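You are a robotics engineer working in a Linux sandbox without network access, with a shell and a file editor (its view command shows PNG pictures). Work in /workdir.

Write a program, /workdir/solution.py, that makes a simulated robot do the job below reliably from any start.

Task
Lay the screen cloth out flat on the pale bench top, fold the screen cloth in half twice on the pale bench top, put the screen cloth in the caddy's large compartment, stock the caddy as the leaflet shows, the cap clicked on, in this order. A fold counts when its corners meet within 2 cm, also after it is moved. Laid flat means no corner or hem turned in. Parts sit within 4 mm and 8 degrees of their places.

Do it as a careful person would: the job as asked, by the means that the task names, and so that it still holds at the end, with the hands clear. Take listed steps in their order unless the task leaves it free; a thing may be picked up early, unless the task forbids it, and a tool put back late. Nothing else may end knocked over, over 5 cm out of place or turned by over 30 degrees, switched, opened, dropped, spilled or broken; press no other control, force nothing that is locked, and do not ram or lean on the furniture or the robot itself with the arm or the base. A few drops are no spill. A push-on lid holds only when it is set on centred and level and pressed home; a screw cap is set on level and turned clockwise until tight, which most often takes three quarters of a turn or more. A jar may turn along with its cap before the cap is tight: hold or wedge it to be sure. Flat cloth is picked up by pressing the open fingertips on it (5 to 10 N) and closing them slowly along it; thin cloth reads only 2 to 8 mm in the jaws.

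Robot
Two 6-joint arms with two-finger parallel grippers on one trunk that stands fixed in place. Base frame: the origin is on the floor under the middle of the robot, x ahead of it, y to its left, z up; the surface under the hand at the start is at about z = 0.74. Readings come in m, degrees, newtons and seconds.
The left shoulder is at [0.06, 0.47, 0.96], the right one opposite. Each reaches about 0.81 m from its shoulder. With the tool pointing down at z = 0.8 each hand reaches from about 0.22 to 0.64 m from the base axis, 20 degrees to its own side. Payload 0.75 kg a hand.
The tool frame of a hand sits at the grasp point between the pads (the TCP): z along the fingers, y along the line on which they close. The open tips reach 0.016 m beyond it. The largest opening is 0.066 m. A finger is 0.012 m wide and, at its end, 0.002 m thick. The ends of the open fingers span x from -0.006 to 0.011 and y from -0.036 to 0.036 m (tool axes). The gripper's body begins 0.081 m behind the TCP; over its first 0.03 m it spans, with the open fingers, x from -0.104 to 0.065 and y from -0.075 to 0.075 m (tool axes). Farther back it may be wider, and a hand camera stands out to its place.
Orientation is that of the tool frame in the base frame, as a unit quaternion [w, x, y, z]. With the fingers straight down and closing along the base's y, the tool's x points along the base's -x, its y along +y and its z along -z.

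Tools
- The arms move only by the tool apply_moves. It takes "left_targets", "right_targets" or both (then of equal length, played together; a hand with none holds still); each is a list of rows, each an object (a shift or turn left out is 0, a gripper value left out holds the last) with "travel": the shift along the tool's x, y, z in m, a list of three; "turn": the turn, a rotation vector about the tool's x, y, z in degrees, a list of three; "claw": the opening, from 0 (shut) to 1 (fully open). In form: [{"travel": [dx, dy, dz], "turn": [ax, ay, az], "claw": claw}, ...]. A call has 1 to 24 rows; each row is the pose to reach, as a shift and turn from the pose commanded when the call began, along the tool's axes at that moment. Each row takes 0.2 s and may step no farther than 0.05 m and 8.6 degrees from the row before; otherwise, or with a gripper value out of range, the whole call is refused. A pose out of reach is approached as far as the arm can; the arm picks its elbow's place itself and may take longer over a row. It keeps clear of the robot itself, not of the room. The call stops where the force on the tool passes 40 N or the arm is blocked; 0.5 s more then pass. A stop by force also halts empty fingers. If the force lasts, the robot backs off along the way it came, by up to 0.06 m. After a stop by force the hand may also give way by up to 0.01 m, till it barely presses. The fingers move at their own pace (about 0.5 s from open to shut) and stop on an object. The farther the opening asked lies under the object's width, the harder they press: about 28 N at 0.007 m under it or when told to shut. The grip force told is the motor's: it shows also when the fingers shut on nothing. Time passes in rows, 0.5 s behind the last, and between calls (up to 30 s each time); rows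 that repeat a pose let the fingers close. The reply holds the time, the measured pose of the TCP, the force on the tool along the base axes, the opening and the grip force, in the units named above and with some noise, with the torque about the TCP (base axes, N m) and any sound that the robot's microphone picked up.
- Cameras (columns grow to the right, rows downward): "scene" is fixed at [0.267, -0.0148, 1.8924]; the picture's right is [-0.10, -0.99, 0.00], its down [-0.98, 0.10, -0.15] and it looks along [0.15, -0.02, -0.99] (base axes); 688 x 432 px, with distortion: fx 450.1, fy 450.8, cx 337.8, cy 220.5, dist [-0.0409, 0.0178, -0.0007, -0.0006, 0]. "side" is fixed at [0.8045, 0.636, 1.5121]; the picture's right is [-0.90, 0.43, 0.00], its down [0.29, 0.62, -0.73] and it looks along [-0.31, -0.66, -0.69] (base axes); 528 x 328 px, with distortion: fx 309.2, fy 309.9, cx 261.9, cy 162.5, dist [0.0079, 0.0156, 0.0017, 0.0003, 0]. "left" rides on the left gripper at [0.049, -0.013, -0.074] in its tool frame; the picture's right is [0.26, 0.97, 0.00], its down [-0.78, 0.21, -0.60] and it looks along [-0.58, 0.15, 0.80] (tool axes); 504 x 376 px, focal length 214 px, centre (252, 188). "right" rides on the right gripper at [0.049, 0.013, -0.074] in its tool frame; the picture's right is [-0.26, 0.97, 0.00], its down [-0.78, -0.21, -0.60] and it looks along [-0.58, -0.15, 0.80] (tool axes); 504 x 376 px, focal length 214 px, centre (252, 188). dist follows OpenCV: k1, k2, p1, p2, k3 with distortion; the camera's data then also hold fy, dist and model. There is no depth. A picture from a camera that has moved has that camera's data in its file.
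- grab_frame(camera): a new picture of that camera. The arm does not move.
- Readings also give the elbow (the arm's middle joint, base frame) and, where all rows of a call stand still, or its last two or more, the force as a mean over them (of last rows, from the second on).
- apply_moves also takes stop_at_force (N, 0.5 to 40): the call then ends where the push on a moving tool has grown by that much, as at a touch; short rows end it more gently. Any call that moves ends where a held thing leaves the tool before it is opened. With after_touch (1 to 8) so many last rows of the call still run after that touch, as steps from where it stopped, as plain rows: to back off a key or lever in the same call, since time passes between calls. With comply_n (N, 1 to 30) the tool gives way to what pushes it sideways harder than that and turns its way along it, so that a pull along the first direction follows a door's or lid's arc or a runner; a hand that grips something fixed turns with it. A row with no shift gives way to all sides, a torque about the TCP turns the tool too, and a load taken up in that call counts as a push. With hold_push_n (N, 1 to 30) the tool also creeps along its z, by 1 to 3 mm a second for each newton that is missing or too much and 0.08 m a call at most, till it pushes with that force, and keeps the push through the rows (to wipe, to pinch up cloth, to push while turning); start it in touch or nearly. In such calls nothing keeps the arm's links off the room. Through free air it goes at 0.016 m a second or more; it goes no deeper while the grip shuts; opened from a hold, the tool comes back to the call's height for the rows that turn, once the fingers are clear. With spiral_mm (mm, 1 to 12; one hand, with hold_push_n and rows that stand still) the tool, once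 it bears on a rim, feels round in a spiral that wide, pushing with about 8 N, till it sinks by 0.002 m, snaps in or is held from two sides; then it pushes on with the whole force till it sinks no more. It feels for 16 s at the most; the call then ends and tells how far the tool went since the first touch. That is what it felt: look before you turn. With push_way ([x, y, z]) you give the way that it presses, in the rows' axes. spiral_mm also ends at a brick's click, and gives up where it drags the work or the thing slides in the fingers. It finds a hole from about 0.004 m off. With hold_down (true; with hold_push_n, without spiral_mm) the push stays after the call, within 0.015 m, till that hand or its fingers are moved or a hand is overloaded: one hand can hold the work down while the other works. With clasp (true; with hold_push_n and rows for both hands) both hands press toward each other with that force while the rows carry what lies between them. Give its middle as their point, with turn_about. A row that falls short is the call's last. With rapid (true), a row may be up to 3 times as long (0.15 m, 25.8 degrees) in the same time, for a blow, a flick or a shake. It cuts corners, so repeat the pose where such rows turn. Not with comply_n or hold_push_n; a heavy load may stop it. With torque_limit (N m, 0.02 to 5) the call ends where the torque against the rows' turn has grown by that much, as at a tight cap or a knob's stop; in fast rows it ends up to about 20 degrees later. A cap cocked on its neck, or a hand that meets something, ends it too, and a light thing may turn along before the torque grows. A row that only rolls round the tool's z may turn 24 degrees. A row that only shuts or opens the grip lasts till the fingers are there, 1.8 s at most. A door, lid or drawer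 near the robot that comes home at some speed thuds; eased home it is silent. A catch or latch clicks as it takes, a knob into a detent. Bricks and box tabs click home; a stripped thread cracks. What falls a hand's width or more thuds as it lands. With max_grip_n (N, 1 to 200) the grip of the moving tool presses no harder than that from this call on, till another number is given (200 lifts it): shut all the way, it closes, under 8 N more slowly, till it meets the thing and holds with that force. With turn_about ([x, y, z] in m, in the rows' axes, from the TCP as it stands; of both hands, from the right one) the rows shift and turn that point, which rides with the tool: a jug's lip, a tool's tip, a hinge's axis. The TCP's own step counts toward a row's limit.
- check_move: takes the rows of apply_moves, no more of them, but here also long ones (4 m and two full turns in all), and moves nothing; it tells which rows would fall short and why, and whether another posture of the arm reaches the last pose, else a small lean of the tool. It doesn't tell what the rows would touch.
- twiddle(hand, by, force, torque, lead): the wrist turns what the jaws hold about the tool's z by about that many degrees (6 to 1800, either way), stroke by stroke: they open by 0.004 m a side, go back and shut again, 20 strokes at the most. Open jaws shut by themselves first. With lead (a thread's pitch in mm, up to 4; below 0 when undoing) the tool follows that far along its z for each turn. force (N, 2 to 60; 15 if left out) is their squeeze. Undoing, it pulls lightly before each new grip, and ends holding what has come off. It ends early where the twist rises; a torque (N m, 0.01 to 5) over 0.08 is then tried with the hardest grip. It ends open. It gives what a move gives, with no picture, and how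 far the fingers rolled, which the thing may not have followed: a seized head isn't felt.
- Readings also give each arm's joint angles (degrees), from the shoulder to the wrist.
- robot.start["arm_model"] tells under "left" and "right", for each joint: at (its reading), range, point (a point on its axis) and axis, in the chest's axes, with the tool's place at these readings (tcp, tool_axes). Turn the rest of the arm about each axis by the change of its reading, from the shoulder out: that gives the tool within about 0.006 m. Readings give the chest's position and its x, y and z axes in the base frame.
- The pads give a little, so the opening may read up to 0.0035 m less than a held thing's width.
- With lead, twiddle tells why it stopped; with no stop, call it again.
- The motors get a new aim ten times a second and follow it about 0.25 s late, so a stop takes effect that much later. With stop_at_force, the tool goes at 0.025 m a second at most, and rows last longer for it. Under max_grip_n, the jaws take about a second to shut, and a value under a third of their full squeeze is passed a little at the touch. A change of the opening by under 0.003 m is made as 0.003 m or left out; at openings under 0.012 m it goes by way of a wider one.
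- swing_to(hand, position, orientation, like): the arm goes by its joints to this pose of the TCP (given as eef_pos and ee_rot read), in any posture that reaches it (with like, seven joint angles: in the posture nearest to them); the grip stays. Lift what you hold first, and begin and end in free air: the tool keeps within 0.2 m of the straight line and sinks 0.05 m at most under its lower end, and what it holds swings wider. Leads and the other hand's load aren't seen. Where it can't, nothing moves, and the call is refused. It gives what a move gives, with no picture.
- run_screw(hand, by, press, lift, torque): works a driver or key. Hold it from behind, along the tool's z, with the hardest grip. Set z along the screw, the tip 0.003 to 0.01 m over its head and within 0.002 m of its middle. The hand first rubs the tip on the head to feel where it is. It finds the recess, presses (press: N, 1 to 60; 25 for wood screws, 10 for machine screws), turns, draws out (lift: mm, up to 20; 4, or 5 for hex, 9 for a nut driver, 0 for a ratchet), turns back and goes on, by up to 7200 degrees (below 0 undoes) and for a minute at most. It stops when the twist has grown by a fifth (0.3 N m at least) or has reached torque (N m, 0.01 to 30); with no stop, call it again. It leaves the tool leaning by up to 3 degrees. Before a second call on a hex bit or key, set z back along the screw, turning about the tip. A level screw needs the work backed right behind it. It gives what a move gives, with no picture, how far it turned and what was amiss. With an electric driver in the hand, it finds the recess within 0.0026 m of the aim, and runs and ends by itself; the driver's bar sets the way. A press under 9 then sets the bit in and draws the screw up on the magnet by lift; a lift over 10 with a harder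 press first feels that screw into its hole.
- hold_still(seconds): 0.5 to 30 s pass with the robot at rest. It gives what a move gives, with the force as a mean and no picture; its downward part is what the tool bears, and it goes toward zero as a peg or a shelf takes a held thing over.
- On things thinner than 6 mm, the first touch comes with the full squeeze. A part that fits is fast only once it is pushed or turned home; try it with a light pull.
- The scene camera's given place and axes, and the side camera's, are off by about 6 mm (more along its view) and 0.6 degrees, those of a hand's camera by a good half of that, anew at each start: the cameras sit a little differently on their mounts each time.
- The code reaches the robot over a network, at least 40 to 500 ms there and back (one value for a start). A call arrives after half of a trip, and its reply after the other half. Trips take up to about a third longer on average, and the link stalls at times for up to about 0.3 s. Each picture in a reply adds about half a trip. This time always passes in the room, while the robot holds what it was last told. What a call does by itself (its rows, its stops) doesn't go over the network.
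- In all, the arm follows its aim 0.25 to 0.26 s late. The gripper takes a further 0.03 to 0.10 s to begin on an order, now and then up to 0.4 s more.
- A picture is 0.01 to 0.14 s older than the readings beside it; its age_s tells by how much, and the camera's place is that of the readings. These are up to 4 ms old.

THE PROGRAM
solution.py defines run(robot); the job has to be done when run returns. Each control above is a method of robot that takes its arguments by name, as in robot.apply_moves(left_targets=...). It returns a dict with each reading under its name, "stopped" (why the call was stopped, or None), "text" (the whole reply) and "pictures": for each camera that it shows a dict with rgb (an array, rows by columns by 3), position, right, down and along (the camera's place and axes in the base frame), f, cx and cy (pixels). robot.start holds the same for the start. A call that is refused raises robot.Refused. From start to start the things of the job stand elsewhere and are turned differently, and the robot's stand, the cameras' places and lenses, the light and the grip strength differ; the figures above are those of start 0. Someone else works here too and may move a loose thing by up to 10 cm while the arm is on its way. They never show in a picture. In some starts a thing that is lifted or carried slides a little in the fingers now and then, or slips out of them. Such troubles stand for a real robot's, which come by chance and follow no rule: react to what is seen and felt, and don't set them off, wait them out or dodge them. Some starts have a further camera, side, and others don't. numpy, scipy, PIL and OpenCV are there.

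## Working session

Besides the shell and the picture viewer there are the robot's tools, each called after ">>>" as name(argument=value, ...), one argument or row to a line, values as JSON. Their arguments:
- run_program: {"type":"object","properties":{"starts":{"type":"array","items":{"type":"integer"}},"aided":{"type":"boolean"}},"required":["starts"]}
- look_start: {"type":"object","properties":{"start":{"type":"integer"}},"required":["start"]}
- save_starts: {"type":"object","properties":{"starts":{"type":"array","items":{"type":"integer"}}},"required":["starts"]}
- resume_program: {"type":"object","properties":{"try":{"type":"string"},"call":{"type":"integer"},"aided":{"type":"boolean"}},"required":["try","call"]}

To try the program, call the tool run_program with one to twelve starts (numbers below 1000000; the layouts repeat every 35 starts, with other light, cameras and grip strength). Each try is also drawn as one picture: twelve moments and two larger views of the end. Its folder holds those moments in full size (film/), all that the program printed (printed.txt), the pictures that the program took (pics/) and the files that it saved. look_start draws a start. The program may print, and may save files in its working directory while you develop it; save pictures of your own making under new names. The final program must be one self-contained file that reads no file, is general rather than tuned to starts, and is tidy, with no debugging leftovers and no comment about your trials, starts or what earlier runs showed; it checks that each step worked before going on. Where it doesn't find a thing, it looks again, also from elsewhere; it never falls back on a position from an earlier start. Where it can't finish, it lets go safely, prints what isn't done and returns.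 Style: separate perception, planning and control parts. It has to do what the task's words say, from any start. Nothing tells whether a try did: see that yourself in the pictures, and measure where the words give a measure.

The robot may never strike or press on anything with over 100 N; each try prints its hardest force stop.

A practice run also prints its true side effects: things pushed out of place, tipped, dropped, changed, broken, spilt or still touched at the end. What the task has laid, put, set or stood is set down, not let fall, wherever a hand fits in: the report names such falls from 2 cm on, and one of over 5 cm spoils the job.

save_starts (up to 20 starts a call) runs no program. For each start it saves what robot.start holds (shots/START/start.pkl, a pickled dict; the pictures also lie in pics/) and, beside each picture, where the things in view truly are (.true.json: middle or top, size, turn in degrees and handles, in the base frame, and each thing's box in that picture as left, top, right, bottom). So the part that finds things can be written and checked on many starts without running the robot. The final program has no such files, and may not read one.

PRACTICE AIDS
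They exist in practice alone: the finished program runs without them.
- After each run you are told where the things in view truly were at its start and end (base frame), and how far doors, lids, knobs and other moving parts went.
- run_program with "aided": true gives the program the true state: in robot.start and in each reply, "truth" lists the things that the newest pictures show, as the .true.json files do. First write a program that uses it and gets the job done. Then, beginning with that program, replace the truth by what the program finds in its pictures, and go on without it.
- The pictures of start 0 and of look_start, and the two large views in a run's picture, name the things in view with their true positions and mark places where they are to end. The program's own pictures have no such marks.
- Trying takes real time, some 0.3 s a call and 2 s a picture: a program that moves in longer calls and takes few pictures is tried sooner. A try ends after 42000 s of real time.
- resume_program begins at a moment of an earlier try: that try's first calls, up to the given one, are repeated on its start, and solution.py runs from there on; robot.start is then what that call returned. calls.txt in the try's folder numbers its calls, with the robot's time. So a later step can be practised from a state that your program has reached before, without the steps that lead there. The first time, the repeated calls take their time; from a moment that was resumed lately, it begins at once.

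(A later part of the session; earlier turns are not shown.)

```bash
cd /workdir/dev; python3 sum6.py 108 v; python3 f2.py 108
```

```text
75 | #0:18 1:41 St27 X29 X31 1:28 Sa43 St69 Da66 p83 #10:p84 p83 p86 p81 p90 Dt77 p95/13 p97/15 p97/18 k96/20 #20:k97/21 Flip76 Da76 p94/9 p95/15 p96/16 p97/16 p99/16 Flip80 Dt77 #30:p95/11 p96/11 p96/15 p99/17 Flip78 Da78 p79 p87 p97/17 p98/16 #40:Flip79 Dt78 p87 p96/9 p97/15 Flip77 Da76 p94/13 p95/14 p96/14 #50:k96/14 k96/14 Dt78 p90/14 p95/14 p98/14 k96/14 Flip77 Da73 p94/11 #60:p97/16
109 | #0:24 1:29 1:28 St56 Sa53 St81 Da70 p95/7 p96/6F p97/7F #10:97/7F FLAT@707 48 F1+4 XF2(rs have not caught the cloth) 47 Da34 1:38 St58 Sa76 Dt69 p90/7 p91/7 #20:p90 p94/6 p96/6 k96/6 Da75 p85 p85 p84 p86 Dt73 #30:p95/5 p96/7 p97/8F p97/6F k97/4F 97/4F FLAT@1635 49 F1+5 XF2(rs have not caught the cloth) 48 Da36 Da31 #40:Sa81 Dt71 p92/4 p92/7 p94/4F p96/4 k96/3F 96/4F FLAT@2109 48 F1+10 XF2(rs have not caught the cloth) 48 #50:Da35 St64 X51
131 | #0:21 1:37 Sa42 St66 Sa77 Dt76 p91/15 p93/18 p95/20 p96/17 #10:p94/18 p97/18 sl96/17 k96/17 k96/17 k96/17 k96/18 Flip75 Dt69 p85 #20:p94/20 p97/19 k98/8F k98/8F 98/8F FLAT@1063 49 F1+12 26 F2+27 26 r12(9) 26 E-22>22 X25 #30:1:34 Sa41 St73 Da76 p77 p83 p95/8 p98/7F 98/6F FLAT@1578 47 F1+13 #40:25 F2-69 1:25 X26 X27 1:25 1:25 1:39 1:31 1:40 Sa44 #50:1:35 Sa46 X44 St78 Da74 p77 p81 p86 p92/16 p95/14 #60:p95/13 k96/14 k95/13 k95/12
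140 | #0:29 1:29 X30 X30 X30 X33 1:27 Sa69 Dt74 p93/3 #10:p93/3 p96/7F p98/8F p99/7F k99/5F k99/6F 99/6F FLAT@839 50 F1+7 XF2(rs have not caught the cloth) 47 X49 #20:Dt33 Sa35 Sa36 St31 X32 Sa48 St71 St83 St83 1:30 #30:Sa47 1:40 St39 1:31 St35 1:23 Sa59 St78 Da73 p93/7 #40:p95/7 p96/9 p98/11 k97/23 Flip78 Dt73 p86 p89 p92/6 p94/4 #50:p95/6 p95/3F k95/4F 95/4F FLAT@2413 48 F1+10 XF2(rs have not caught the cloth) 47
141 | #0:21 X21 1:29 1:34 Sa37 St41 Sa38 St36 Sa44 X44 #10:X47 X47 X48 1:25 Sa38 St65 Da69 p78 p81 p82 #20:p97/21 p94/20 p95/24 k95/18 k94/23 k92/22 Dt75 X72 Dt51 Da67 #30:p68 p69 p69 p69 Sa95/16 Flip81 Dt76 p84 p83 p85 #40:p91/14 p94/14 p93/13 k93/14 Da77 p89 p95/14 p96/16 p98/14 Flip84 #50:Dt77 p95/13 p96/14 p96/14 p98/14
142 | #0:26 1:38 X40 St34 Sa70 Dt71 p85 p94/4 p95/4 p98/8F #10:98/8F FLAT@683 49 F1-24 Da42 Sa47 X48 X48 St80 Da73 p72 p85 #20:p82 p85 p84 p88 Dt69 p95/18 p97/18 p97/19 k97/21 X25 #30:Sa46 St96/21 Dt76 p93/18 p94/17 p94/18 p96/9 p96/7F p97/6F 97/6F FLAT@1899 #40:50 F1+7 25 F2+14 25 r6(7) 25 E+14>14 25 C+22
143 | #0:24 1:35 Sa60 Dt67 p83 p96/6F p98/5F 98/5F FLAT@450 50 F1+8 26 F2+20 #10:26 26 E-17>17 1:54 Sa82 St84 Da70 p85 p97/4 p99/2F sl99/4F #20:k98/4F 98/4F FLAT@961 50 F1+4 28 F2-51 X28 X28 X28 X27 X27 1:24 #30:1:29 X29 St48 Sa56 St93/11 Da79 p90 p95/8 p96/8 p97/10 #40:p99/10 k98/8F 98/8F FLAT@1693 50 F1+14 26 F2-29 1:53 X52 X51 X52 St51 #50:Sa88 Dt78 p93/4 p96/7F p98/6F p99/7F k98/8F 98/7F FLAT@2242 50 F1+18 XF2(rs have not caught the cloth) 48
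146 | #0:30 1:XX26 1:XX25 1:XX40 StXX46 SaXX72 StXX86 DaXX74 pXX87 pXX94/13 #10:pXX98/14 FlipXX79 DtXX76 pXX87 pXX91/14 pXX93/15 pXX96/14 pXX97/13 FlipXX73 DaXX75 #20:pXX74 pXX74 pXX77 pXX75 pXX74 pXX81
147 | #0:X24 1:32 Sa40 X42 X41 X41 St85 Da72 p95/6 p97/7F #10:k97/3F 97/3F FLAT@671 50 F1+4 26 F2+40 XE(rs have not caught the cloth) 26 1:38 Sa45 St44 St75 Da74 #20:p88 p96/8 p96/10 p98/9 Flip77 Dt76 p94/4 p96/7 p98/7 k97/17 #30:Da77 p95/10 p95/10 p96/10 k96/14 k96/15 Flip84 Dt73 p92/7 p95/8F #40:p96/10 p97/10 k97/7F 97/7F FLAT@1872 50 F1+9 XF2(rs have not caught the cloth) 47 Da33 1:25 1:30 1:35 #50:Sa36 1:29 Sa32 1:37 Sa41
148 | #0:25 1:24 Sa49 St49 X48 X49 X53 Sa68 St84 Da74 #10:p87 p96/20 p96/17 p97/28 k96/26 k96/14 Dt76 p85 p87 p91/15 #20:p91/35 p93/24 p94/28 sl96/13 k96/17 Flip79 Da74 p86 p91/30 p92/26 #30:p92/26 p94/24 p97/22 sl98/21 k97/10 k97/11 k97/10 Dt74 p87 p91/9 #40:p94/14 p94/13 p95/14 p95/13 sl96/14 Flip74 Da73 p87 p88 p96/16 #50:p96/16 p98/15 Flip78 Dt74 p93/12 p97/12
149 | #0:27 1:34 1:47 X52 St46 Sa44 1:38 X40 X41 X40 #10:1:43 X43 St40 Sa84 Dt70 p92/7 p97/12 k96/12 Dt76 p91/9 #20:p93/11 p95/11 Flip81 Da74 p85 p96/6 p98/8F k98/7F 98/7F FLAT@1374 50 F1+21 #30:26 F2+19 26 26 E-20>20 1:43 Sa46 St46 Sa43 St92/17 Da76 p94/14 #40:p96/20 k96/19 k96/20 Flip79 Dt76 p96/9 p96/10 p99/11 k97/9 Flip78 #50:Da75 p94/10 p94/15 p99/12 k98/16
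150 | #0:23 1:52 X52 X54 X54 1:48 Sa49 St86 Da73 p92/4 #10:p94/7 p96/13 p97/13 k96/6F k97/5F 97/6F FLAT@759 49 F1+11 31 F2-159 1:34 St49 #20:Sa39 St73 St83 Da74 p91/14 p92/14 p96/14 p96/12 p96/12 k96/15 #30:Flip79 Dt74 p94/8 p95/12 p95/11 Flip78 Da75 p96/9 p96/10 p99/11 #40:99/11 FLAT@1832 50 F1+8 XF2(rs have not caught the cloth) 48 Sa53 X49 Sa70 Dt70 p84 p89 p90 #50:p93/16 p93/16 p95/14 k94/15 k94/15
109 332 [383.8, -2.6] -33 [30, -7] [[307.2, -92.0], [420.8, -110.0]] -99: P79 
109 699 [380.9, -1.8] -34 [30, -7] [[307.2, -79.5], [420.8, -97.5]] -99: P75 
109 883 [382.8, -3.1] -34 [30, -7] [[307.2, -79.5], [420.8, -97.5]] -99: P75 
131 491 [381.1, -2.9] -34 [30, -7] [[344.7, -50.5], [458.3, -68.5]] -99: P48 h48 h31/48 
      u [134 141 151 141] v [71 69 51 69] z [5 6 5 10] max 27 top 0.759 share 1.03 [152.3, 156.2] OK
131 714 [390.1, -7.8] -35 [30, -7] [[344.7, -50.5], [458.3, -68.5]] -99: P54 h27 h27/44 
      u [114 146 178 161] v [59 33 33 17] z [1 1 7 5] max 69 top 0.776 share 1.00 [153.1, 174.9]
140 371 [390.3, -28.9] -34 [30, -7] [[346.5, -86.2], [456.5, -119.8]] -107: P72 
140 996 [397.1, -45.3] -26 [30, -7] [[346.5, -86.2], [456.5, -119.8]] -107: P66 
142 752 [380.2, -10.4] -34 [30, -7] [[359.2, -75.5], [472.8, -93.5]] -99: P41 h41 h41/38 
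      u [136 144 147 140] v [66 60 60 54] z [1 4 6 7] max 14 top 0.761 share 1.00 [149.0, 151.8] OK
143 229 [378.2, -1.6] -34 [30, -7] [[344.7, -77.5], [458.3, -95.5]] -99: P29 h29 h29/38 
      u [141 145 158 143] v [73 68 63 66] z [1 3 5 7] max 20 top 0.757 share 1.04 [153.0, 158.5] OK
143 443 [377.8, -0.1] -34 [30, -7] [[344.7, -77.5], [458.3, -95.5]] -99: P48 h48 h45/42 
      u [126 137 164 163] v [80 71 47 47] z [1 2 1 3] max 51 top 0.758 share 1.12 [163.0, 170.2]
143 766 [378.8, -2.0] -34 [30, -7] [[344.7, -77.5], [458.3, -95.5]] -99: P48 h48 h48/45 
      u [132 149 154 146] v [80 63 63 59] z [1 1 8 15] max 29 top 0.763 share 1.05 [152.7, 160.2]
143 1004 [379.0, -1.3] -35 [30, -7] [[344.7, -77.5], [458.3, -95.5]] -99: P74 
147 331 [370.3, -0.5] -34 [30, -7] [[313.2, -75.5], [426.8, -93.5]] -99: P42 h42 h42/44 
      u [127 159 154 156] v [70 46 54 53] z [6 1 1 7] max 40 top 0.759 share 1.06 [158.0, 159.5] OK
147 867 [371.8, 1.9] -34 [30, -7] [[313.2, -75.5], [426.8, -93.5]] -99: P19 
149 599 [407.9, -43.0] -26 [30, -7] [[373.5, -71.7], [483.5, -105.3]] -107: P49 h48 h48/47 
      u [143 152 138 148] v [68 66 53 68] z [1 8 5 14] max 19 top 0.758 share 1.03 [152.6, 153.7] OK
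150 335 [402.1, -29.8] -34 [30, -7] [[340.7, -104.5], [454.3, -122.5]] -99: P58 h18 h18/28 
      u [142 99 177 147] v [70 -83 -51 64] z [1 1 1 9] max 159 top 0.778 share 1.24 [188.5, 213.2]
150 765 [401.2, -28.7] -34 [30, -7] [[340.7, -104.5], [454.3, -122.5]] -99: P72 
```

```bash
cd /workdir/dev; python3 sum6.py 104 v; python3 f2.py 104; diff -r ../src_ctx21 ../src | head -300
```

```text
75 | #0:18 1:44 St37 Sa46 1:28 Sa32 X35 Sa41 Sa42 St70 #10:Da70 p86 p95/20 p96/27 k96/24 k96/26 k96/24 k97/8 k97/9 97/8 FLAT@913 #20:49 F1+15 XF2(rs have not caught the cloth) 44 Sa96/7 k97/6 Dt77 p94/8 p95/8 p96/6 p99/8F k97/9 #30:Flip80 Da72 p94/6 p96/5 p96/6 p99/6F k98/12 Dt79 p94/11 p96/11 #40:p95/8 p96/11 p96/10 p98/11 Flip78 Da74 p93/9 p96/9 p96/9 k96/9 #50:k96/9 96/9 FLAT@2125 50 F1-35 50 Da24 1:29 X29 X29
108 | #0:28 1:47 Sa45 St80 Dt74 p88 p97/6F 97/6F FLAT@516 50 F1+4 26 F2+22 #10:26 26 E-19>19 26 26 r4(7) 26 E+19>21>21 26 C+14 AGAIN@743 26 X26 1:35 Sa22 #20:St44 St48 Sa45 St85 Da77 p79 p90 p92/13 p96/14 p96/13 #30:p98/12 k98/12 k98/16 k98/17 k97/15 Flip79 Dt76 p88 p98/10 p98/15 #40:k97/14 k97/14 k97/15 k97/13 Flip79 Da79 p88 p95/10 p98/12 p98/10 #50:k97/13 k96/13 k97/15 Flip85
109 | #0:26 1:30 Sa63 Dt71 p89 p96/5F p97/3F p99/3F k99/2F 99/3F FLAT@587 #10:50 F1+4 26 F2-38 26 X26 1:32 Sa21 St30 1:46 X46 X47 #20:X47 X48 St38 X38 Sa85 Dt68 p94/5 p94/6 p96/6 p98/7F #30:98/6F FLAT@1386 50 F1+4 27 F2-40 27 1:42 St58 Sa71 Dt46 Sa91/14 Dt75 #40:p93/11 p93/13 p95/12 p96/12 p95/13 p97/16 Flip78 Da73 p85 p92/9 #50:p97/8F 97/8F FLAT@2214 47 F1+8 25 F2+25 26 26 E-23>23 26 26 26 E-23>24>24 26 #60:26 26 E-24>24>24 26
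112 | #0:24 1:35 Sa57 X59 Dt77 p88 p98/7F 98/7F FLAT@436 50 F1-14 50 #10:Dt27 X31 X31 St63 X63 Sa91/5 Dt75 p84 p95/5 p98/5F #20:p98/5F 98/4F FLAT@879 49 F1+5 25 F2+12 25 r6(8) 25 E+10>10 25 C+8 AGAIN@1038 25 X25 1:50 #30:X50 X50 X50 1:53 1:35 St32 X32 X32 X32 X32 #40:X32 X32 X30 St31 X31 X31 X31 X31 X31 X30 #50:X30 X30 X29 X30 X29 X30 X31 X30 X28 X29 #60:X29 X29 X29 X29 X28 X28 X29 X29
122 | #0:31 X34 Sa83 Dt70 p84 p85 p85 p87 p90 p89 #10:Da74 p83 p85 p85 p90/13 p87 p91/16 sl90 Dt82 p95/10 #20:p97/11 p98/11 k97/12 k97/12 k97/12 Flip79 Da74 p84 p94/16 p98/16 #30:p99/15 k99/14 k100/15 k99/17 Flip78 Dt75 p84 p96/12 p98/14 k99/6F #40:k99/8F 99/8F FLAT@1620 50 F1+11 26 F2+12 26 r8(11) 26 E+10>10 26 C+15 ALL STOCKED@2209 26
124 | #0:27 St88 Da73 p91/4 p94/18 p95/15 p95/15 p101/5F 101/5F FLAT@448 51 F1+6 #10:27 F2+21 27 27 E-21>21 27 26 26 E-21>19>19 26 XE(rs have not caught the cloth) 26 1:26 1:41 #20:X42 St66 Sa89 p90 p89 p90/14 p91/12 p90 p91/18 Dt78 #30:p94/10 p96/10 p97/9 p100/10 k100/10 k100/10 k99/11 Flip78 Da74 p76 #40:p94/3 p98/7F k98/6F k98/8F k98/8F k98/8 98/9 FLAT@1604 50 F1+10 26 F2+26 26 #50:26 E-23>23 26 26 r16(15) k26 r11(11) 26 E+23>22>22 26 C+17 ALL STOCKED@2198 26
125 | #0:24 1:30 Sa42 St91/8 Da76 p95/7 p97/7F p99/8F k99/7F Dt78 #10:p95/7 p96/4F p99/4F k98/7F 98/7F FLAT@790 49 F1+10 25 F2+13 26 r11(12) 26 E+12>12 26 C+12 AGAIN@957 #20:26 X26 1:47 X46 St58 Sa84 Dt73 p93/11 p94/10 p96/10 #30:p96/7F p97/7F k97/12 Flip79 Da74 p89 p91/6 p92/6 p93/6 p93/7 #40:p94/7 Dt76 p91/9 p93/8 p95/8 p98/6F 98/7F FLAT@1932 46 F1+6 26 F2-53 26 #50:X26 1:38 Sa44 St42 Sa41 St80 Da73 p92/12 p92/16 p94/14 #60:p98/11 k98/11 k98/11 k98/11
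127 | #0:XX20 1:34 1:32 Sa45 St86 Da76 p87 p85 p97/13 p98/9 #10:p100/6F 101/6F FLAT@576 50 F1+5 27 F2-39 27 1:33 1:25 X25 X26 X26 #20:1:35 Sa78 Dt74 p87 p90 p96/9 p97/8F k96/8F 96/8F FLAT@1138 49 F1+8 #30:26 F2+10 26 r12(12) 26 E+12>12 25 C+12 ALL STOCKED@1690 25
130 | #0:21 1:34 Sa44 St84 Da76 p95/6 p100/5F k99/5F k97/5F k96/6F #10:Dt79 p88 p96/7F p97/6F p100/5F k100/15 k99/19 k99/21 Flip80 Da74 #20:p88 p94/17 p95/20 p96/19 p99/19 k98/5F 98/5F FLAT@1114 50 F1+13 26 F2+21 26 r9(7) #30:26 E+20>20 25 C+12 ALL STOCKED@1680 25
131 | #0:21 1:46 Sa44 St71 X78 Dt71 p87 p92/6 p97/7F k96/6F #10:96/6F FLAT@564 49 F1+8 XF2(rs have not caught the cloth) 45 Da40 St44 Sa31 St47 Sa45 X46 St76 #20:Da71 p84 p92/9 p97/9 p99/8F 99/7F FLAT@1156 50 F1+11 32 F2-168 32 1:29 #30:St66 Sa89 Dt74 p88 p96/8 p97/6 p97/6F p97/5F p99/6F k98/6 #40:k98/4 Dt77 p87 p94/8 p99/8F 99/8F FLAT@1855 50 F1+11 XF2(rs have not caught the cloth) 44 Sa94/12 p95/12 #50:k95/12 k95/11 Flip80 Dt74 p84 p94/22 p97/17 p99/15 k99/6F 99/6F FLAT@2404 #60:50 F1+4 30 F2-170 30
132 | #0:28 1:36 St81 Da64 p80 p83 p81 p83 X83 Da60 #10:p58 p60 Dt71 p90 p92/9 p93/6 p98/5 p98/5F k97/5 k97/4 #20:Da78 p93/5 p98/6 p98/5F p99/7F 99/7F FLAT@1192 50 F1+12 29 F2-118 29 1:43 #30:Sa46 St44 Sa47 St81 Da66 p86 p87 p92/6 p91/8 p93/7 #40:p92/4 Dt71 p91/10 p91/9 p93/9 p94/13 p93/12 p96/7F 96/7F FLAT@2030 52 F1-35 #50:52 Dt50 Da61 p63 p82 p98/4F p99/4F 99/4F FLAT@2339 50 F1+10 25 F2+16 #60:25 r15(15) k26 r10(11) 26 E+15>11 26 C+13
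138 | #0:26 1:28 Sa29 Sa38 St89 Dt68 p88 p90/9 p92/9 p94/6 #10:p96/8 p97/6F k98/7F k97/7F 97/7F FLAT@673 50 F1+10 26 F2+18 26 r15(17) k26 r7(11) 26 E+18>16 #20:26 C+14 AGAIN@861 26 1:34 Sa62 St86 Da77 p96/6 p97/6F p97/8F p99/7F #30:sl99/8F k98/6F 98/6F FLAT@1236 50 F1-14 50 Dt48 Da38 X37 Sa55 X58 #40:X59 1:46 X45 X45 X45 X46 Sa49 St76 Da69 p82 #50:p94/8 p97/6 p98/7 k96/6 Dt75 p92/5 p94/5 p96/5 p97/5 p98/3 #60:Flip79 Da76 p92/7 p94/10 p95/7 p98/6F p100/5F 100/6F FLAT@2441 50 F1+5 25 F2+18 #70:26 r11(12) 26 E+13>13 25 C+15
75 437 [379.8, -5.0] -33 [30, -7] [[338.7, -77.5], [452.3, -95.5]] -99: P22 h22 h22/0 
108 229 [394.9, -24.2] -26 [30, -7] [[344.7, -77.5], [458.3, -95.5]] -99: P32 h32 h32/104 
      u [138 140 156 144] v [71 70 60 66] z [4 5 1 5] max 22 top 0.759 share 1.05 [154.2, 156.6] OK
109 276 [380.5, -1.5] -33 [30, -7] [[307.2, -92.0], [420.8, -110.0]] -99: P48 h48 h48/42 
      u [135 138 165 147] v [75 72 52 64] z [1 2 1 4] max 38 top 0.758 share 1.06 [153.1, 163.8]
109 597 [378.8, -0.2] -33 [30, -7] [[307.2, -92.0], [420.8, -110.0]] -99: P35 h35 h35/40 
      u [132 137 164 148] v [73 69 50 53] z [6 6 5 11] max 40 top 0.758 share 1.07 [157.6, 163.0]
109 930 [386.7, -8.3] -35 [30, -7] [[307.2, -92.0], [420.8, -110.0]] -99: P68 h22 h22/32 
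      u [129 149 149 146] v [45 41 51 63] z [9 7 11 4] max 25 top 0.769 share 1.01 [149.8, 160.9] OK
112 424 [373.8, -3.3] -34 [30, -7] [[315.2, -79.5], [428.8, -97.5]] -99: P31 h31 h31/44 
      u [139 147 150 144] v [63 58 59 62] z [5 3 5 7] max 12 top 0.755 share 1.01 [148.5, 152.7] OK
122 737 [380.1, 0.3] -35 [30, -7] [[344.7, -77.5], [458.3, -95.5]] -99: P46 h46 h46/46 
      u [141 146 147 146] v [72 65 65 63] z [5 7 9 11] max 12 top 0.759 share 1.02 [150.8, 152.4] OK
124 233 [405.9, -49.6] -25 [30, -7] [[377.5, -82.2], [487.5, -115.8]] -107: P42 h42 h42/36 
      u [142 155 159 140] v [63 51 55 65] z [1 3 5 7] max 21 top 0.768 share 1.07 [152.8, 162.7] OK
124 736 [412.0, -52.1] -25 [30, -7] [[377.5, -82.2], [487.5, -115.8]] -107: P29 h29 h29/43 
      u [131 154 146 139] v [63 52 59 63] z [1 7 13 21] max 26 top 0.767 share 1.04 [155.1, 156.9] OK
125 379 [379.0, -28.7] -34 [30, -7] [[355.2, -92.0], [468.8, -110.0]] -99: P35 h34 h34/43 
      u [143 150 150 147] v [73 64 68 72] z [1 7 9 11] max 13 top 0.755 share 1.01 [148.6, 152.8] OK
125 873 [386.5, -36.0] -34 [30, -7] [[355.2, -92.0], [468.8, -110.0]] -99: P48 h48 h48/39 
      u [122 129 161 165] v [72 68 36 43] z [4 3 3 5] max 53 top 0.769 share 1.02 [160.6, 165.2]
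127 281 [382.4, -41.1] -26 [30, -7] [[334.2, -81.5], [447.8, -99.5]] -99: P21 h21 h21/40 
      u [151 157 156 128] v [56 51 68 77] z [1 3 3 1] max 39 top 0.765 share 1.08 [156.4, 167.0]
127 526 [387.3, -43.5] -25 [30, -7] [[334.2, -81.5], [447.8, -99.5]] -99: P43 h42 h42/44 
      u [147 151 150 151] v [65 60 62 61] z [2 2 3 10] max 10 top 0.758 share 1.03 [152.8, 153.0] OK
130 549 [379.9, -3.0] -33 [30, -7] [[336.7, -77.5], [450.3, -95.5]] -99: P32 h32 h32/38 
      u [140 154 156 152] v [80 65 70 75] z [1 1 2 7] max 21 top 0.763 share 1.04 [151.7, 153.1] OK
131 270 [384.2, 0.6] -32 [30, -7] [[344.7, -61.0], [458.3, -79.0]] -99: P24 h24 h24/0 
131 526 [379.4, 0.2] -36 [30, -7] [[344.7, -61.0], [458.3, -79.0]] -99: P34 h31 h31/116 
      u [123 169 182 149] v [67 -4 -90 64] z [12 1 23 6] max 168 top 0.767 share 1.30 [183.1, 205.2]
131 835 [381.1, 0.4] -35 [30, -7] [[344.7, -61.0], [458.3, -79.0]] -99: P20 h20 h20/0 
131 1080 [381.6, 2.4] -34 [30, -7] [[344.7, -61.0], [458.3, -79.0]] -99: P54 h54 h54/41 
      u [126 165 179 131] v [70 -31 -91 68] z [3 2 10 3] max 170 top 0.78 share 1.18 [180.5, 192.8]
132 531 [396.5, -14.9] -34 [30, -7] [[373.7, -77.5], [487.3, -95.5]] -99: P39 h39 h39/82 
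      u [130 182 188 142] v [64 -35 -38 54] z [9 1 1 7] max 118 top 0.772 share 1.18 [183.9, 189.1]
132 996 [396.0, -9.4] -33 [30, -7] [[373.7, -77.5], [487.3, -95.5]] -99: P51 h51 h47/51 
      u [135 141 144 143] v [68 63 67 66] z [1 4 10 15] max 16 top 0.757 share 1.01 [148.7, 153.0] OK
138 337 [389.0, -23.7] -34 [30, -7] [[342.7, -100.5], [456.3, -118.5]] -99: P38 h30 h30/42 
      u [134 150 151 146] v [76 74 71 72] z [6 2 10 17] max 18 top 0.76 share 1.03 [152.0, 153.2] OK
138 1140 [388.8, -23.7] -34 [30, -7] [[342.7, -100.5], [456.3, -118.5]] -99: P57 h57 h57/38 
      u [139 138 151 139] v [73 70 71 68] z [1 2 15 17] max 18 top 0.757 share 1.01 [148.5, 152.7] OK
diff -r ../src_ctx21/00_head.py ../src/00_head.py
7a8
> from contextlib import suppress
14c15
< from scipy.optimize import brentq, least_squares, minimize
---
> from scipy.optimize import least_squares, minimize
diff -r ../src_ctx21/22_cloth_view.py ../src/22_cloth_view.py
64,66d63
<     def nearest(self, point):
<         return int(length(self.points - point[:2]).argmin())
< 
166c163
<     most = (0.009, 0.013)[folds - 1] + leeway
---
>     most = (0.009, 0.0085)[folds - 1] + leeway
168c165
<             and cloth.depth(corners).min() > -most - 0.0025 and abs(cloth.share * 2 ** folds - 1) < 0.075 + 8 * leeway)
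---
>             and cloth.depth(corners).min() > -most - 0.0025 and abs(cloth.share * 2 ** folds - 1) < 0.076 / folds + 8 * leeway)
193c190,191
<     edges = np.array([np.where(sample(yellowness(view), view.project(places)) > 0.15, along, along[0]).max(0) for view in views])
---
>     cloths = [blobs((sample(yellowness(view), view.project(places)) > 0.15) | (along < -0.035))[0] for view in views]
>     edges = np.where(cloths, along, along[0]).max(1)
197d194
<     log('sharp', mm(juts[1] - beside), mm(juts), np.round(slants, 2))  #D
diff -r ../src_ctx21/24_bench.py ../src/24_bench.py
64a65
>         self.fold_leeway = 0.0                              # by how much the outline of the folded cloth may be too large
diff -r ../src_ctx21/33_plan_cloth.py ../src/33_plan_cloth.py
13c13
< def tip_spot(cloth, tip, ridge, slack, inset=0.027):
---
> def tip_spot(cloth, tip, ridge, slack, inset):
26c26,27
<         spot, square = tip_spot(cloth, tip, heading(along), 75), end + (0.013 + deeper / 3) * way + (0.023 + deeper) * inward
---
>         spot = tip_spot(cloth, tip, heading(along), 75, 0.027 + deeper)
>         square = end + (0.013 + deeper / 3) * way + (0.023 + deeper) * inward
253c254
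<         held_before = len(last_held) and length(last_held - spot.place).min() < 0.04
---
>         held_before = (length(last_held - spot.place) < 0.04).sum()
diff -r ../src_ctx21/34_plan_folds.py ../src/34_plan_folds.py
10a11
> FOLD_OFFSET = 0.0015                          # of the grips from the middle: the half that comes to lie below falls short
79c80,81
<         spots = [Spot(end + 0.014 * way, heading(along), 0, 0.04) for end, way in zip(ends, (along, -along))]
---
>         line = ends + FOLD_OFFSET * direction(heading(along) + 90)
>         spots = [Spot(end + 0.014 * way, heading(along), 0, 0.04) for end, way in zip(line, (along, -along))]
98c100
<         first = Pinch(fold + 0.015 * inward + 0.0012 * direction(yaw + 90), yaw, tilt, 0.046)
---
>         first = Pinch(fold + 0.015 * inward + FOLD_OFFSET * direction(yaw + 90), yaw, tilt, 0.046)
138a141,145
> 
> 
> def open_corner(bench):
>     """Where the four corners of the twice folded cloth meet."""
>     return bench.cloth.corner_towards(direction(heading(bench.fold_faces) + 135))[0]
diff -r ../src_ctx21/51_cloth_skills.py ../src/51_cloth_skills.py
8a9
> BUNCHED = 0.0062                  # more than this, and the layers do not lie side by side
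19,20c20,21
< def close_slowly(rig, grips):
<     """Shut the fingers over rows that all but stand still, so that they move at the rows' pace."""
---
> def close_slowly(rig, grips, undo=False):
>     """Shut the fingers, or open them again, over rows that all but stand still, so that they move at the rows' pace."""
23c24
<              {side: np.linspace(grip.opening, 0, rows + 1)[1:] for side, grip in grips.items()})
---
>              {side: np.linspace(grip.opening, 0, rows + 1)[::-1 if undo else 1][1:] for side, grip in grips.items()})
45,47c46,47
< def lift_off(rig, sides, height=0.035, opening=None):
<     rig.glide({side: rig.arms[side].goal.shifted(UP * (height + rig.arms[side].held_up)) for side in sides}, 0.1,
<               opening and {side: opening for side in sides})
---
> def lift_off(rig, sides, height=0.035):
>     rig.glide({side: rig.arms[side].goal.shifted(UP * (height + rig.arms[side].held_up)) for side in sides}, 0.1)
60,61c60,61
< def pinch(rig, grips, lift=0.035):
<     """Press the open fingertips on the cloth, close them slowly, and lift a little.
---
> def pinch(rig, grips, lift=0.035, least=CLOTH_HELD, most=FULL_OPENING):
>     """Press the open fingertips on the cloth, close them slowly, and lift a little, if they have caught the right amount.
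69c69
<         arm.misses = arm.misses + 1 if arm.width < CLOTH_HELD else 0
---
>         arm.misses = 0 if least <= arm.width <= most else arm.misses + 1
71c71,72
<         lift_off(rig, grips, lift, LET_GO)
---
>         close_slowly(rig, grips, undo=True)
>         lift_off(rig, grips)
83a85,90
>     if rig.arms[side].width > BUNCHED + 0.001:
>         log('REGRIP', rig.arms[side].width)  #D
>         close_slowly(rig, {side: grip}, undo=True)
>         film(rig, "ridge", [side])  #D
>         rig.move(side, grip.above(0.007), speed=0.08)
>         close_slowly(rig, {side: grip})
diff -r ../src_ctx21/62_part_jobs.py ../src/62_part_jobs.py
67c67
<     try:
---
>     with suppress(Mishap):
76,78c76
<     except Mishap as mishap:
<         log('MISHAP in rescue', mishap)  #D
<     try:
---
>     with suppress(Mishap):
79a78
>             log('rescue lowers')  #D
81,82d79
<     except Mishap:
<         pass
diff -r ../src_ctx21/63_cloth_jobs.py ../src/63_cloth_jobs.py
7a8
> PATIENCE = 13000                              # seconds after which the cloth is not spread out again
85,86c86,87
<     seen = corner_rise((bench.scene, view := rig.look(side)), corner, yaw)
<     rise_hook(rig, bench, view, corner, yaw, seen)  #D
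---
>     view = rig.look(side)
>     rise_hook(rig, bench, view, corner, yaw, corner_rise((bench.scene, view), corner, yaw))  #D
88c89
<     return seen
---
>     return corner_rise((bench.scene, view), corner, yaw)
107c108,109
<             if not (pointed and rise > FLAT_RISE + 0.0015 * strokes or lack > 0.0175 and not strokes) or not stroke_corner(rig, bench, corner):
---
>             stands = rise > FLAT_RISE + 0.0015 * strokes + 0.003 * (not pointed)
>             if not (stands or lack > 0.0175 and not strokes) or not stroke_corner(rig, bench, corner):
121c123
<         if bench.cloth.share > 0.9 and not lies_clear(bench) and (slide := plan_slide(rig.errors, bench)):
---
>         if bench.cloth.share > 0.9 and not lies_clear(bench, 0.002) and (slide := plan_slide(rig.errors, bench)):
127,128c129,130
< def lies_clear(bench):
<     return room_at(bench, bench.cloth.points).min() > 0.001
---
> def lies_clear(bench, margin=-0.002):
>     return room_at(bench, bench.cloth.points).min() > margin
144a147,151
> def recover(rig, bench):
>     put_down_anyhow(rig, bench)
>     look_at_cloth(rig, bench)
> 
> 
149c156
<     mishaps: int = 0
---
>     mishaps: int = 0            # in a row; after four of them one hand tries it alone for a while
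160a168,172
>     def note_mishap(self, arms):
>         self.mishaps = self.mishaps % 6 + 1
>         if self.mishaps > 1:
>             self.last_held = np.vstack([self.last_held, *(arm.pose.tip[:2] for arm in [arm for arm in arms if arm.misses] or arms)])
> 
174,175c186,187
<     held, turn_over = progress.last_held, progress.near_misses == 2
<     if grips := plan_deep_hold(rig.errors, bench, held, progress.mishaps):
---
>     held, tries, turn_over = progress.last_held, progress.mishaps, progress.near_misses == 2
>     if tries < 4 and (grips := plan_deep_hold(rig.errors, bench, held, tries)):
181c193
<     if grips := plan_two_hands(rig.errors, bench, held, 0.007 * (max(progress.stalls - 2, 0) % 4)):
---
>     if tries < 4 and (grips := plan_two_hands(rig.errors, bench, held, 0.007 * (max(progress.stalls - 2, 0) % 4) + 0.005 * tries)):
183c195
<     elif plan := plan_one_hand(rig.errors, bench, held, progress.mishaps):
---
>     elif plan := plan_one_hand(rig.errors, bench, held, tries):
195c207
< def lay_flat(rig, bench, attempts=45):
---
> def lay_flat(rig, bench):
200c212
<     for _ in range(attempts):
---
>     while rig.reply["t"] < PATIENCE:
207,213c219,221
<             progress.mishaps += 1
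<             if progress.mishaps > 2:
<                 progress.last_held = np.array([arm.pose.tip[:2] for arm in rig.arms.values()])
<             put_down_anyhow(rig, bench)
<             look_at_cloth(rig, bench)
<     if not lies_flat(bench.cloth, CURL):
<         raise Trouble("the cloth could not be laid out flat")
---
>             progress.note_mishap(rig.arms.values())
>             recover(rig, bench)
>     raise Trouble("the work on the cloth takes too long")
diff -r ../src_ctx21/64_fold_jobs.py ../src/64_fold_jobs.py
6a7,9
> FOLD_LEEWAY = 0.0045              # with more than this in its outline, a fold's corners are likely over 2 cm apart
> 
> 
17c20
<     pinch(rig, {"left": first}, RIDGE_LIFT)
---
>     pinch(rig, {"left": first}, RIDGE_LIFT, *((FOUR_LAYERS + 0.0002, BUNCHED) if rig.arms["left"].misses < 2 else ()))
40,41c43
<         corner = bench.cloth.corner_towards(direction(bench.caddy.yaw + 45))[0]
<         if not lies_folded(bench.cloth, 2) or peek(rig, bench, corner)[0] < FOLDED_RISE + 0.001 * strokes:
---
>         if not corners_meet(bench, 0.001) or peek(rig, bench, open_corner(bench))[0] < FOLDED_RISE + 0.001 * strokes:
43c45
<         if strokes == 2 or not stroke_corner(rig, bench, corner):
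---
>         if strokes == 2 or not stroke_corner(rig, bench, open_corner(bench)):
50a53,56
> def corners_meet(bench, leeway=0.0):
>     return lies_folded(bench.cloth, 2, bench.fold_leeway + leeway)
> 
> 
52c58
<     return lies_folded(bench.cloth, 2, leeway) and bench.compartment().beside(bench.cloth.points).max() < 0.004
---
>     return lies_folded(bench.cloth, 2, FOLD_LEEWAY + leeway) and bench.compartment().beside(bench.cloth.points).max() < 0.004
58,59c64,65
<     ("fold it in half again", fold_again, lambda bench: lies_folded(bench.cloth, 2, leeway=0.008)),
<     ("make its corners meet", even_out, lambda bench: lies_folded(bench.cloth, 2) and lies_clear(bench)),
---
>     ("fold it in half again", fold_again, partial(corners_meet, leeway=0.006)),
>     ("make its corners meet", even_out, lambda bench: corners_meet(bench) and lies_clear(bench)),
63,69c69,72
< def put_cloth_away(rig, bench, done):
<     """Go through the steps on the cloth, noting them in a list. A step that fails is tried again
<     if the cloth still lies as before; otherwise the work on the cloth begins anew."""
<     look_at_cloth(rig, bench)
<     failures = in_a_row = 0
<     while len(done) < len(CLOTH_STEPS):
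<         name, step, shows = CLOTH_STEPS[len(done)]
---
> def do_step(rig, bench, index):
>     """Do a step on the cloth; give whether it worked. After a mishap it is tried again if the cloth still lies as before."""
>     _, step, shows = CLOTH_STEPS[index]
>     for _ in range(4):
73,78c76,77
<             log('STEP', name, shows(bench), mm(bench.cloth.box()))  #D
<             if not shows(bench):
<                 raise Mishap("the cloth does not lie as it should")
<             done.append(name)
<             in_a_row = 0
<             stage_hook(rig, bench, len(done))  #D
---
>             log('STEP', CLOTH_STEPS[index][0], shows(bench), mm(bench.cloth.box()), 'lee', lee(bench.cloth))  #D
>             return shows(bench)
80,87c79,98
<             log('MISHAP', name, mishap)  #D
<             put_down_anyhow(rig, bench)
<             look_at_cloth(rig, bench)
<             failures, in_a_row = failures + 1, in_a_row + 1
<             if failures > 16:
<                 raise Trouble(mishap)
<             if done and (in_a_row > 2 or not CLOTH_STEPS[len(done) - 1][2](bench)):
<                 done.clear()
---
>             log('MISHAP', CLOTH_STEPS[index][0], mishap)  #D
>             recover(rig, bench)
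>             if index and not CLOTH_STEPS[index - 1][2](bench):
>                 break
>     return False
> 
> 
> def put_cloth_away(rig, bench, done):
>     """Go through the steps on the cloth, noting them in a list. If one fails, the work on the cloth begins anew.
>     Only a fold that is surely good is kept at first; after many failures, also one that is likely to be."""
>     look_at_cloth(rig, bench)
>     for failures in range(24):
>         bench.fold_leeway = FOLD_LEEWAY * np.clip((failures - 4) / 8, 0, 1)
>         while do_step(rig, bench, len(done)):
>             done.append(CLOTH_STEPS[len(done)][0])
>             stage_hook(rig, bench, len(done))  #D
>             if len(done) == len(CLOTH_STEPS):
>                 return
>         done.clear()
>     raise Trouble("the folds do not come out right")
```

```bash
cd /workdir/dev; cat a63.py; cat a23.py; cat sum6.py; ls ../runs/108_start75 | head -30; grep -v "bear\|site\|swept\|slack" ../runs/108_start75/log.txt | sed -n 150,200p | cut -c1-220
```

```text
from a23 import *
for run in sys.argv[1:]:
  for d in sorted(glob.glob('/workdir/runs/%s_start*'%run)):
    last=None
    for l in open(d+'/log.txt'):
        if m:=re.search(r'\] f(\d+) area',l): last=int(m[1])
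        if 'DID deep' in l or 'DID Flip' in l or 'DID shallow' in l:
            b,V,D=loadc(glob.glob(d+'/c*_f%d.pkl'%last)[0]); o=b.cloth
            if o.share<0.93: continue
            F=o.full_corners(); T=D['truth']['screen cloth']; C=np.array(T['own_corners'])
            print(d[23:],last,l.split()[3],'%.2f'%o.share,'sides',lib.mm(length(F-np.roll(F,1,0))),'miss',lib.mm(-o.depth(F)),'bulge',lib.mm(o.sides()[1].max()),'FLAT' if lies_flat(o) else '', 'room',lib.mm(room_at(b,o.points).min()),lies_flat(o) and bool(plan_first_fold(ERR,b)),T['lies_open'],lib.mm(C[:,2]-.74))
from fake import *
import lib,time,glob,pickle,re,sys
lib.log=lambda *a:None; lib.mm=lambda a:np.round(1000*np.asarray(a,float)).astype(int).tolist()
def loadc(f):
    d=pickle.load(open(f,'rb')); b=fake_bench(0,0); b.corner=d['corner']; b.tray=replace(TRAY,middle=d['tray'][0],yaw=d['tray'][1]); b.caddy=replace(CADDY,middle=d['caddy'][0],yaw=d['caddy'][1])
    b.loose={BRUSH:resting(BRUSH,b.tray.middle,BENCH_Z+LINING)}; b.cloth=Outline(d['outline'])
    v=d['view']; V=View.__new__(View); V.rgb=v['rgb']; V.pose=Pose(v['place'],v['axes']); V.focal=v['focal']; V.centre=v['centre']; V.distortion=v['dist']; V.cache={}; V.hidden=v['hidden']; V.joints=None
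    return b,V,d
def files(run): return sorted(glob.glob('/workdir/runs/%s_start*/c*.pkl'%run),key=lambda f:(int(re.search(r'start(\d+)',f)[1]),int(re.search(r'/c(\d+)',f)[1])))
if __name__=='__main__':
  for f in files('041')[::2]:
    b,V,d=loadc(f); t=time.time(); g=plan_deep_hold(ERR,b,d['held'].reshape(-1,2),0); H=whole_hems(b.cloth,d['held'].reshape(-1,2))
    if b.cloth.share<0.68 and not g: continue
    out='%s:%s %.2f hems %s'%(re.search(r'start(\d+)',f)[1],f.split('_')[-1][:-4],b.cloth.share,[round(float(c),1) for c,_ in H[:4]])
    if g:
        paths,key=raising_bar(ERR,b,g); start,tw=bar_between(g); ways=TOWARDS if (b.cloth.middle-start[:2])@direction(start[3]+90)>0 else AWAY
        key[4]=0.265; P=plan_bar_lay(ERR,b,key,tw,0.22,ways,sheet_shape(0.265,0.22,0.115),[(0,0.067),(0,0.058),(-0.035,0.008),(-0.035,0.002)])
        out+=' %s %s'%('near' if ways is TOWARDS else 'far',P and (P[1],[(lib.mm(P[0][s][-1].tip[:2]),round(float(P[0][s][-1].axes[2,1]),2)) for s in SIDES]))
    t1=time.time()-t; t=time.time(); F=b.cloth.frame()
    if b.cloth.share>0.68: out+=' pulls %s'%[bool(plan_pull(ERR,b,c)) for c in (F[::2],F[1::2])]
    print(out,'%.1f %.1f'%(t1,time.time()-t))
  b,V,d=loadc(glob.glob('/workdir/runs/041_start1/c*_f2.pkl')[0]); c=d['truth']['swab tube']['centre']; p=V.project(np.array([c[0],c[1],0.83])).round().astype(int)
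  T=tints(V)[p[1]-7:p[1]+8:2,p[0]-7:p[0]+8:2]; np.set_printoptions(precision=2,suppress=True,linewidth=200); print(V.rgb[p[1],p[0]]); print(T[3:5,2:6].reshape(-1,3).T); print(TUBE)
# whole history: sum6.py RUN [v]
import sys,glob,re
V=len(sys.argv)>2
for d in sorted(glob.glob('/workdir/runs/%s_start*'%sys.argv[1]),key=lambda s:int(s.split('start')[1])):
    out=[]; act=''; gap=[]
    if V and d.split('start')[1] not in sys.argv[2:] and sys.argv[2]!='v': continue
    for l in open(d+'/log.txt'):
        if re.match(r'\S*(Error|Trouble|Mishap)',l): out.append(l.strip()[:70])
        m=re.match(r'\[(\d+) t(\d+)\] (.*)',l)
        if not m: continue
        r=m[3]
        if r.startswith('DID'):
            w=r.split(); act+={'shallow':'S','deep':'D','strip':'1:','pull':'p','slide':'sl'}.get(w[1],w[1])+(w[2][0] if w[1] in('shallow','deep') else '')
        elif k:=re.match('MISHAP (fold it in half again|fold it in half|put it in the caddy|make its corners) (.*)',r):
            if 'does not lie' not in k[2]: out.append('X%s(%s)'%({21:'F2',15:'F1',19:'C',16:'E'}[len(k[1])],k[2][-28:]))
        elif r.startswith('MISHAP'): act+='X'
        elif (k:=re.match(r'f(\d+) area ([\d.]+) .*miss \[(.*)\] *(FLAT)?',r)):
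            a=float(k[2])
            if V: out.append('%s%s%.0f%s%s'%('#%s:'%k[1] if int(k[1])%10==0 else '',act,100*a,'/%.0f'%max(map(float,k[3].split(','))) if a>0.9 else '','F' if k[4] else ''))
            act=''
        elif k:=re.match(r'RISE (\S+) true (\[.*?\]|None)',r):
            if float(r.split()[-1])<0.5: out.append('%sr%s(%s)'%(act,k[1].split('.')[0],'%.0f'%max(eval(k[2])) if eval(k[2]) else ''))
        elif r.startswith('LAYERS'): gap.append(re.search(r'max (\d+)',r)[1])
        elif k:=re.match(r'f\d+ corners .* gaps \[(.*)\] open',r): g=sorted(map(int,k[1].split(',')))
        elif k:=re.match('STEP (.*) (True|False)',r):
            n={'lay':'FLAT','put':'C','mak':'E'}.get(k[1][:3],'F2' if 'again' in k[1] else 'F1')
            out.append('%s@%s'%(n,m[2]) if n=='FLAT' else '%s%s%s'%(n,'+' if k[2]=='True' else '-',g[1] if n=='F1' else '>'.join(gap))); gap=[]
        elif r.startswith(('AGAIN','ALL STOCKED','END')): out.append(r[:60]+'@'+m[2])
    print(d.split('start')[1],'|',' '.join(out))
c089_f0.pkl
c1016_f57.pkl
c1035_f58.pkl
c1047_f59.pkl
c104_f1.pkl
c1059_f60.pkl
c123_f2.pkl
c136_f3.pkl
c152_f4.pkl
c166_f5.pkl
c189_f6.pkl
c211_f7.pkl
c233_f8.pkl
c244_f9.pkl
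c255_f10.pkl
c266_f11.pkl
c277_f12.pkl
c288_f13.pkl
c300_f14.pkl
c317_f15.pkl
c330_f16.pkl
c341_f17.pkl
c353_f18.pkl
c371_f19.pkl
c396_f20.pkl
c419_f21.pkl
c438_f22.pkl
c449_f23.pkl
c460_f24.pkl
c471_f25.pkl
[438 t962] f22 area 0.764 sides [288.2, 204.5, 287.6, 217.2] bulge [4.9, 2.6, 17.7, 5.3] miss [3.8, 3.0, -1.6, 11.5] 
[444 t980] DID pull [[302.5, -70.1], [533.0, -71.1]]
[449 t989] f23 corners [[567, -210, 741], [535, 67, 755], [289, 79, 744], [299, -214, 741]] gaps [279, 401, 268, 247, 367, 293] open 0.93 top 0.761 
[449 t989] f23 area 0.935 sides [250.0, 288.3, 265.5, 286.6] bulge [3.4, 9.8, 2.6, 26.9] miss [9.4, 3.5, 2.4, 1.4] 
[455 t1007] DID pull [[553.0, 46.1], [278.0, 48.5]]
[460 t1016] f24 corners [[567, -210, 741], [547, 64, 754], [282, 79, 746], [299, -214, 741]] gaps [275, 406, 268, 266, 373, 294] open 0.95 top 0.758 
[460 t1016] f24 area 0.950 sides [268.2, 289.7, 265.1, 286.8] bulge [2.6, 8.0, 2.3, 18.3] miss [15.2, 5.4, 2.2, 1.7] 
[466 t1034] DID pull [[566.0, -122.7], [284.0, -125.8]]
[471 t1042] f25 corners [[588, -199, 741], [547, 64, 754], [283, 79, 744], [298, -212, 741]] gaps [266, 413, 290, 265, 372, 291] open 0.95 top 0.757 
[471 t1042] f25 area 0.958 sides [269.0, 287.1, 285.9, 275.8] bulge [3.6, 9.1, 4.0, 15.4] miss [15.8, 4.9, 1.0, 5.7] 
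[478 t1061] DID pull [[470.6, 77.0], [493.1, -204.0]]
[483 t1068] f26 corners [[587, -203, 741], [545, 72, 754], [283, 77, 744], [298, -213, 741]] gaps [278, 413, 289, 262, 377, 290] open 0.96 top 0.754 
[483 t1068] f26 area 0.972 sides [266.6, 287.8, 284.5, 287.6] bulge [4.5, 6.1, 7.2, 15.2] miss [15.7, 4.7, 1.7, 5.2] 
[489 t1084] DID pull [[557.5, 88.0], [289.7, -212.8]]
[494 t1092] f27 corners [[587, -203, 741], [548, 72, 755], [283, 78, 744], [293, -218, 741]] gaps [278, 414, 294, 265, 386, 296] open 0.99 top 0.755 
[494 t1092] f27 area 0.990 sides [269.2, 292.0, 289.7, 288.9] bulge [2.9, 4.6, 5.4, 16.4] miss [15.5, 3.6, 1.7, 4.6] 
[497 t1101] RISE 10.5 true [15.0] pointed False in [20.0] lack 15.5 yaw 48 share 0.99
[501 t1109] RISE 6.9 true [4.0] pointed True in [4.9] lack 3.6 yaw 137 share 0.99
[506 t1120] RISE 2.3 true [1.0] pointed False in [4.4] lack 1.7 yaw -117 share 0.99
[512 t1135] RISE -0.3 true [1.0] pointed False in [-3.7] lack 4.6 yaw -42 share 0.99
[513 t1137] hems [(0.1, [278.3, -72.2]), (0.1, [431.4, -213.6]), (0.7, [416.6, 80.9]), (3.8, [569.7, -60.5])] best 0.2
[519 t1151] pinched {'left': ([324.2, 60.8], -87, np.float64(0.0), 0.0036, [2.6, -3.7, 2.4], 8, 0), 'right': ([336.2, -200.5], 93, np.float64(0.0), 0.006, [-0.1, 1.5, 0.0], 19, 0)}
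[520 t1153] hold [0.0029, 0.0024]
[523 t1157] taut 276.1 289.6 [0.0029, 0.0024]
[523 t1157] hang corners [[440, -155, 847], [445, 123, 880], [419, 126, 1040], [429, -169, 1051]] gaps [280, 342, 205, 162, 339, 295] open 0.06 top 1.092 
[524 t1163] DID Flip towards gap 274 flap 30
[532 t1180] f28 corners [[274, -214, 744], [302, 68, 741], [459, 70, 753], [474, -221, 744]] gaps [283, 339, 200, 157, 336, 292] open 0.79 top 0.755 
[532 t1180] f28 area 0.805 sides [292.2, 238.8, 298.1, 212.4] bulge [16.4, 2.6, 3.6, 1.4] miss [14.9, 2.4, 4.5, 3.3] 
[532 t1180] hems [(0.8, [271.1, -69.7]), (3.1, [506.7, -72.4]), (10.0, [386.4, -218.3]), (17.4, [391.4, 76.2])] best 0.8
[537 t1198] pinched {'left': ([328.4, 59.1], -92, np.float64(0.0), 0.0046, [2.7, -4.2, 2.6], 10, 0), 'right': ([317.8, -200.8], 88, np.float64(0.0), 0.0065, [0.2, 0.9, -0.2], 17, 0)}
[538 t1199] hold [0.0024, 0.0024]
[540 t1203] taut 265.5 274.1 [0.0024, 0.0024]
[540 t1203] hang corners [[410, -171, 1070], [435, 113, 1051], [439, 129, 860], [436, -162, 856]] gaps [286, 367, 216, 192, 337, 291] open 0.11 top 1.093 
[541 t1209] DID deep towards gap 263 flap 37
[548 t1219] f29 corners [[320, -211, 744], [324, 67, 746], [533, 88, 741], [532, -207, 744]] gaps [278, 367, 212, 210, 344, 295] open 0.78 top 0.772 
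[548 t1219] f29 area 0.768 sides [215.0, 287.0, 208.9, 290.3] bulge [8.2, 18.3, 5.9, 3.2] miss [4.2, 12.0, 2.6, 2.2] 
[554 t1237] DID pull [[526.0, -59.3], [295.4, -62.4]]
[559 t1245] f30 corners [[291, -209, 746], [301, 68, 745], [556, 95, 741], [570, -198, 744]] gaps [277, 403, 279, 256, 378, 293] open 0.96 top 0.753 
[559 t1245] f30 area 0.949 sides [258.8, 286.3, 273.6, 289.8] bulge [4.2, 23.5, 6.6, 8.7] miss [4.6, 11.4, 2.5, 2.7] 
[565 t1261] DID pull [[349.2, 77.9], [362.2, -200.0]]
[570 t1268] f31 corners [[283, -213, 746], [301, 68, 746], [556, 94, 741], [572, -198, 744]] gaps [282, 411, 289, 256, 380, 292] open 0.97 top 0.754 
[570 t1268] f31 area 0.963 sides [260.2, 289.3, 284.8, 288.2] bulge [4.7, 14.6, 6.6, 4.6] miss [5.4, 11.3, 2.8, 2.2] 
[576 t1285] DID pull [[551.0, 65.1], [274.5, 44.9]]
[581 t1294] f32 corners [[284, -213, 746], [297, 62, 742], [564, 90, 743], [572, -198, 744]] gaps [275, 413, 288, 268, 378, 288] open 0.97 top 0.751 
[581 t1294] f32 area 0.963 sides [269.6, 287.7, 283.5, 284.2] bulge [3.2, 17.9, 6.3, 4.1] miss [4.7, 15.3, 2.7, 2.6] 
[587 t1312] DID pull [[264.2, 72.2], [563.8, -198.7]]
[592 t1320] f33 corners [[291, -213, 747], [290, 66, 741], [560, 98, 741], [581, -196, 744]] gaps [279, 411, 291, 272, 392, 295] open 0.99 top 0.749 
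[592 t1320] f33 area 0.988 sides [272.4, 290.5, 285.4, 291.1] bulge [3.7, 16.9, 2.8, 3.4] miss [4.3, 16.9, 3.1, 2.7] 
[595 t1329] RISE 2.1 true [1.0] pointed False in [-4.9] lack 4.3 yaw 48 share 0.99
[599 t1337] RISE 5.5 true [1.0] pointed False in [30.9] lack 16.9 yaw 138 share 0.99
[604 t1348] RISE 8.1 true [7.0] pointed True in [5.6] lack 3.1 yaw -116 share 0.99
```

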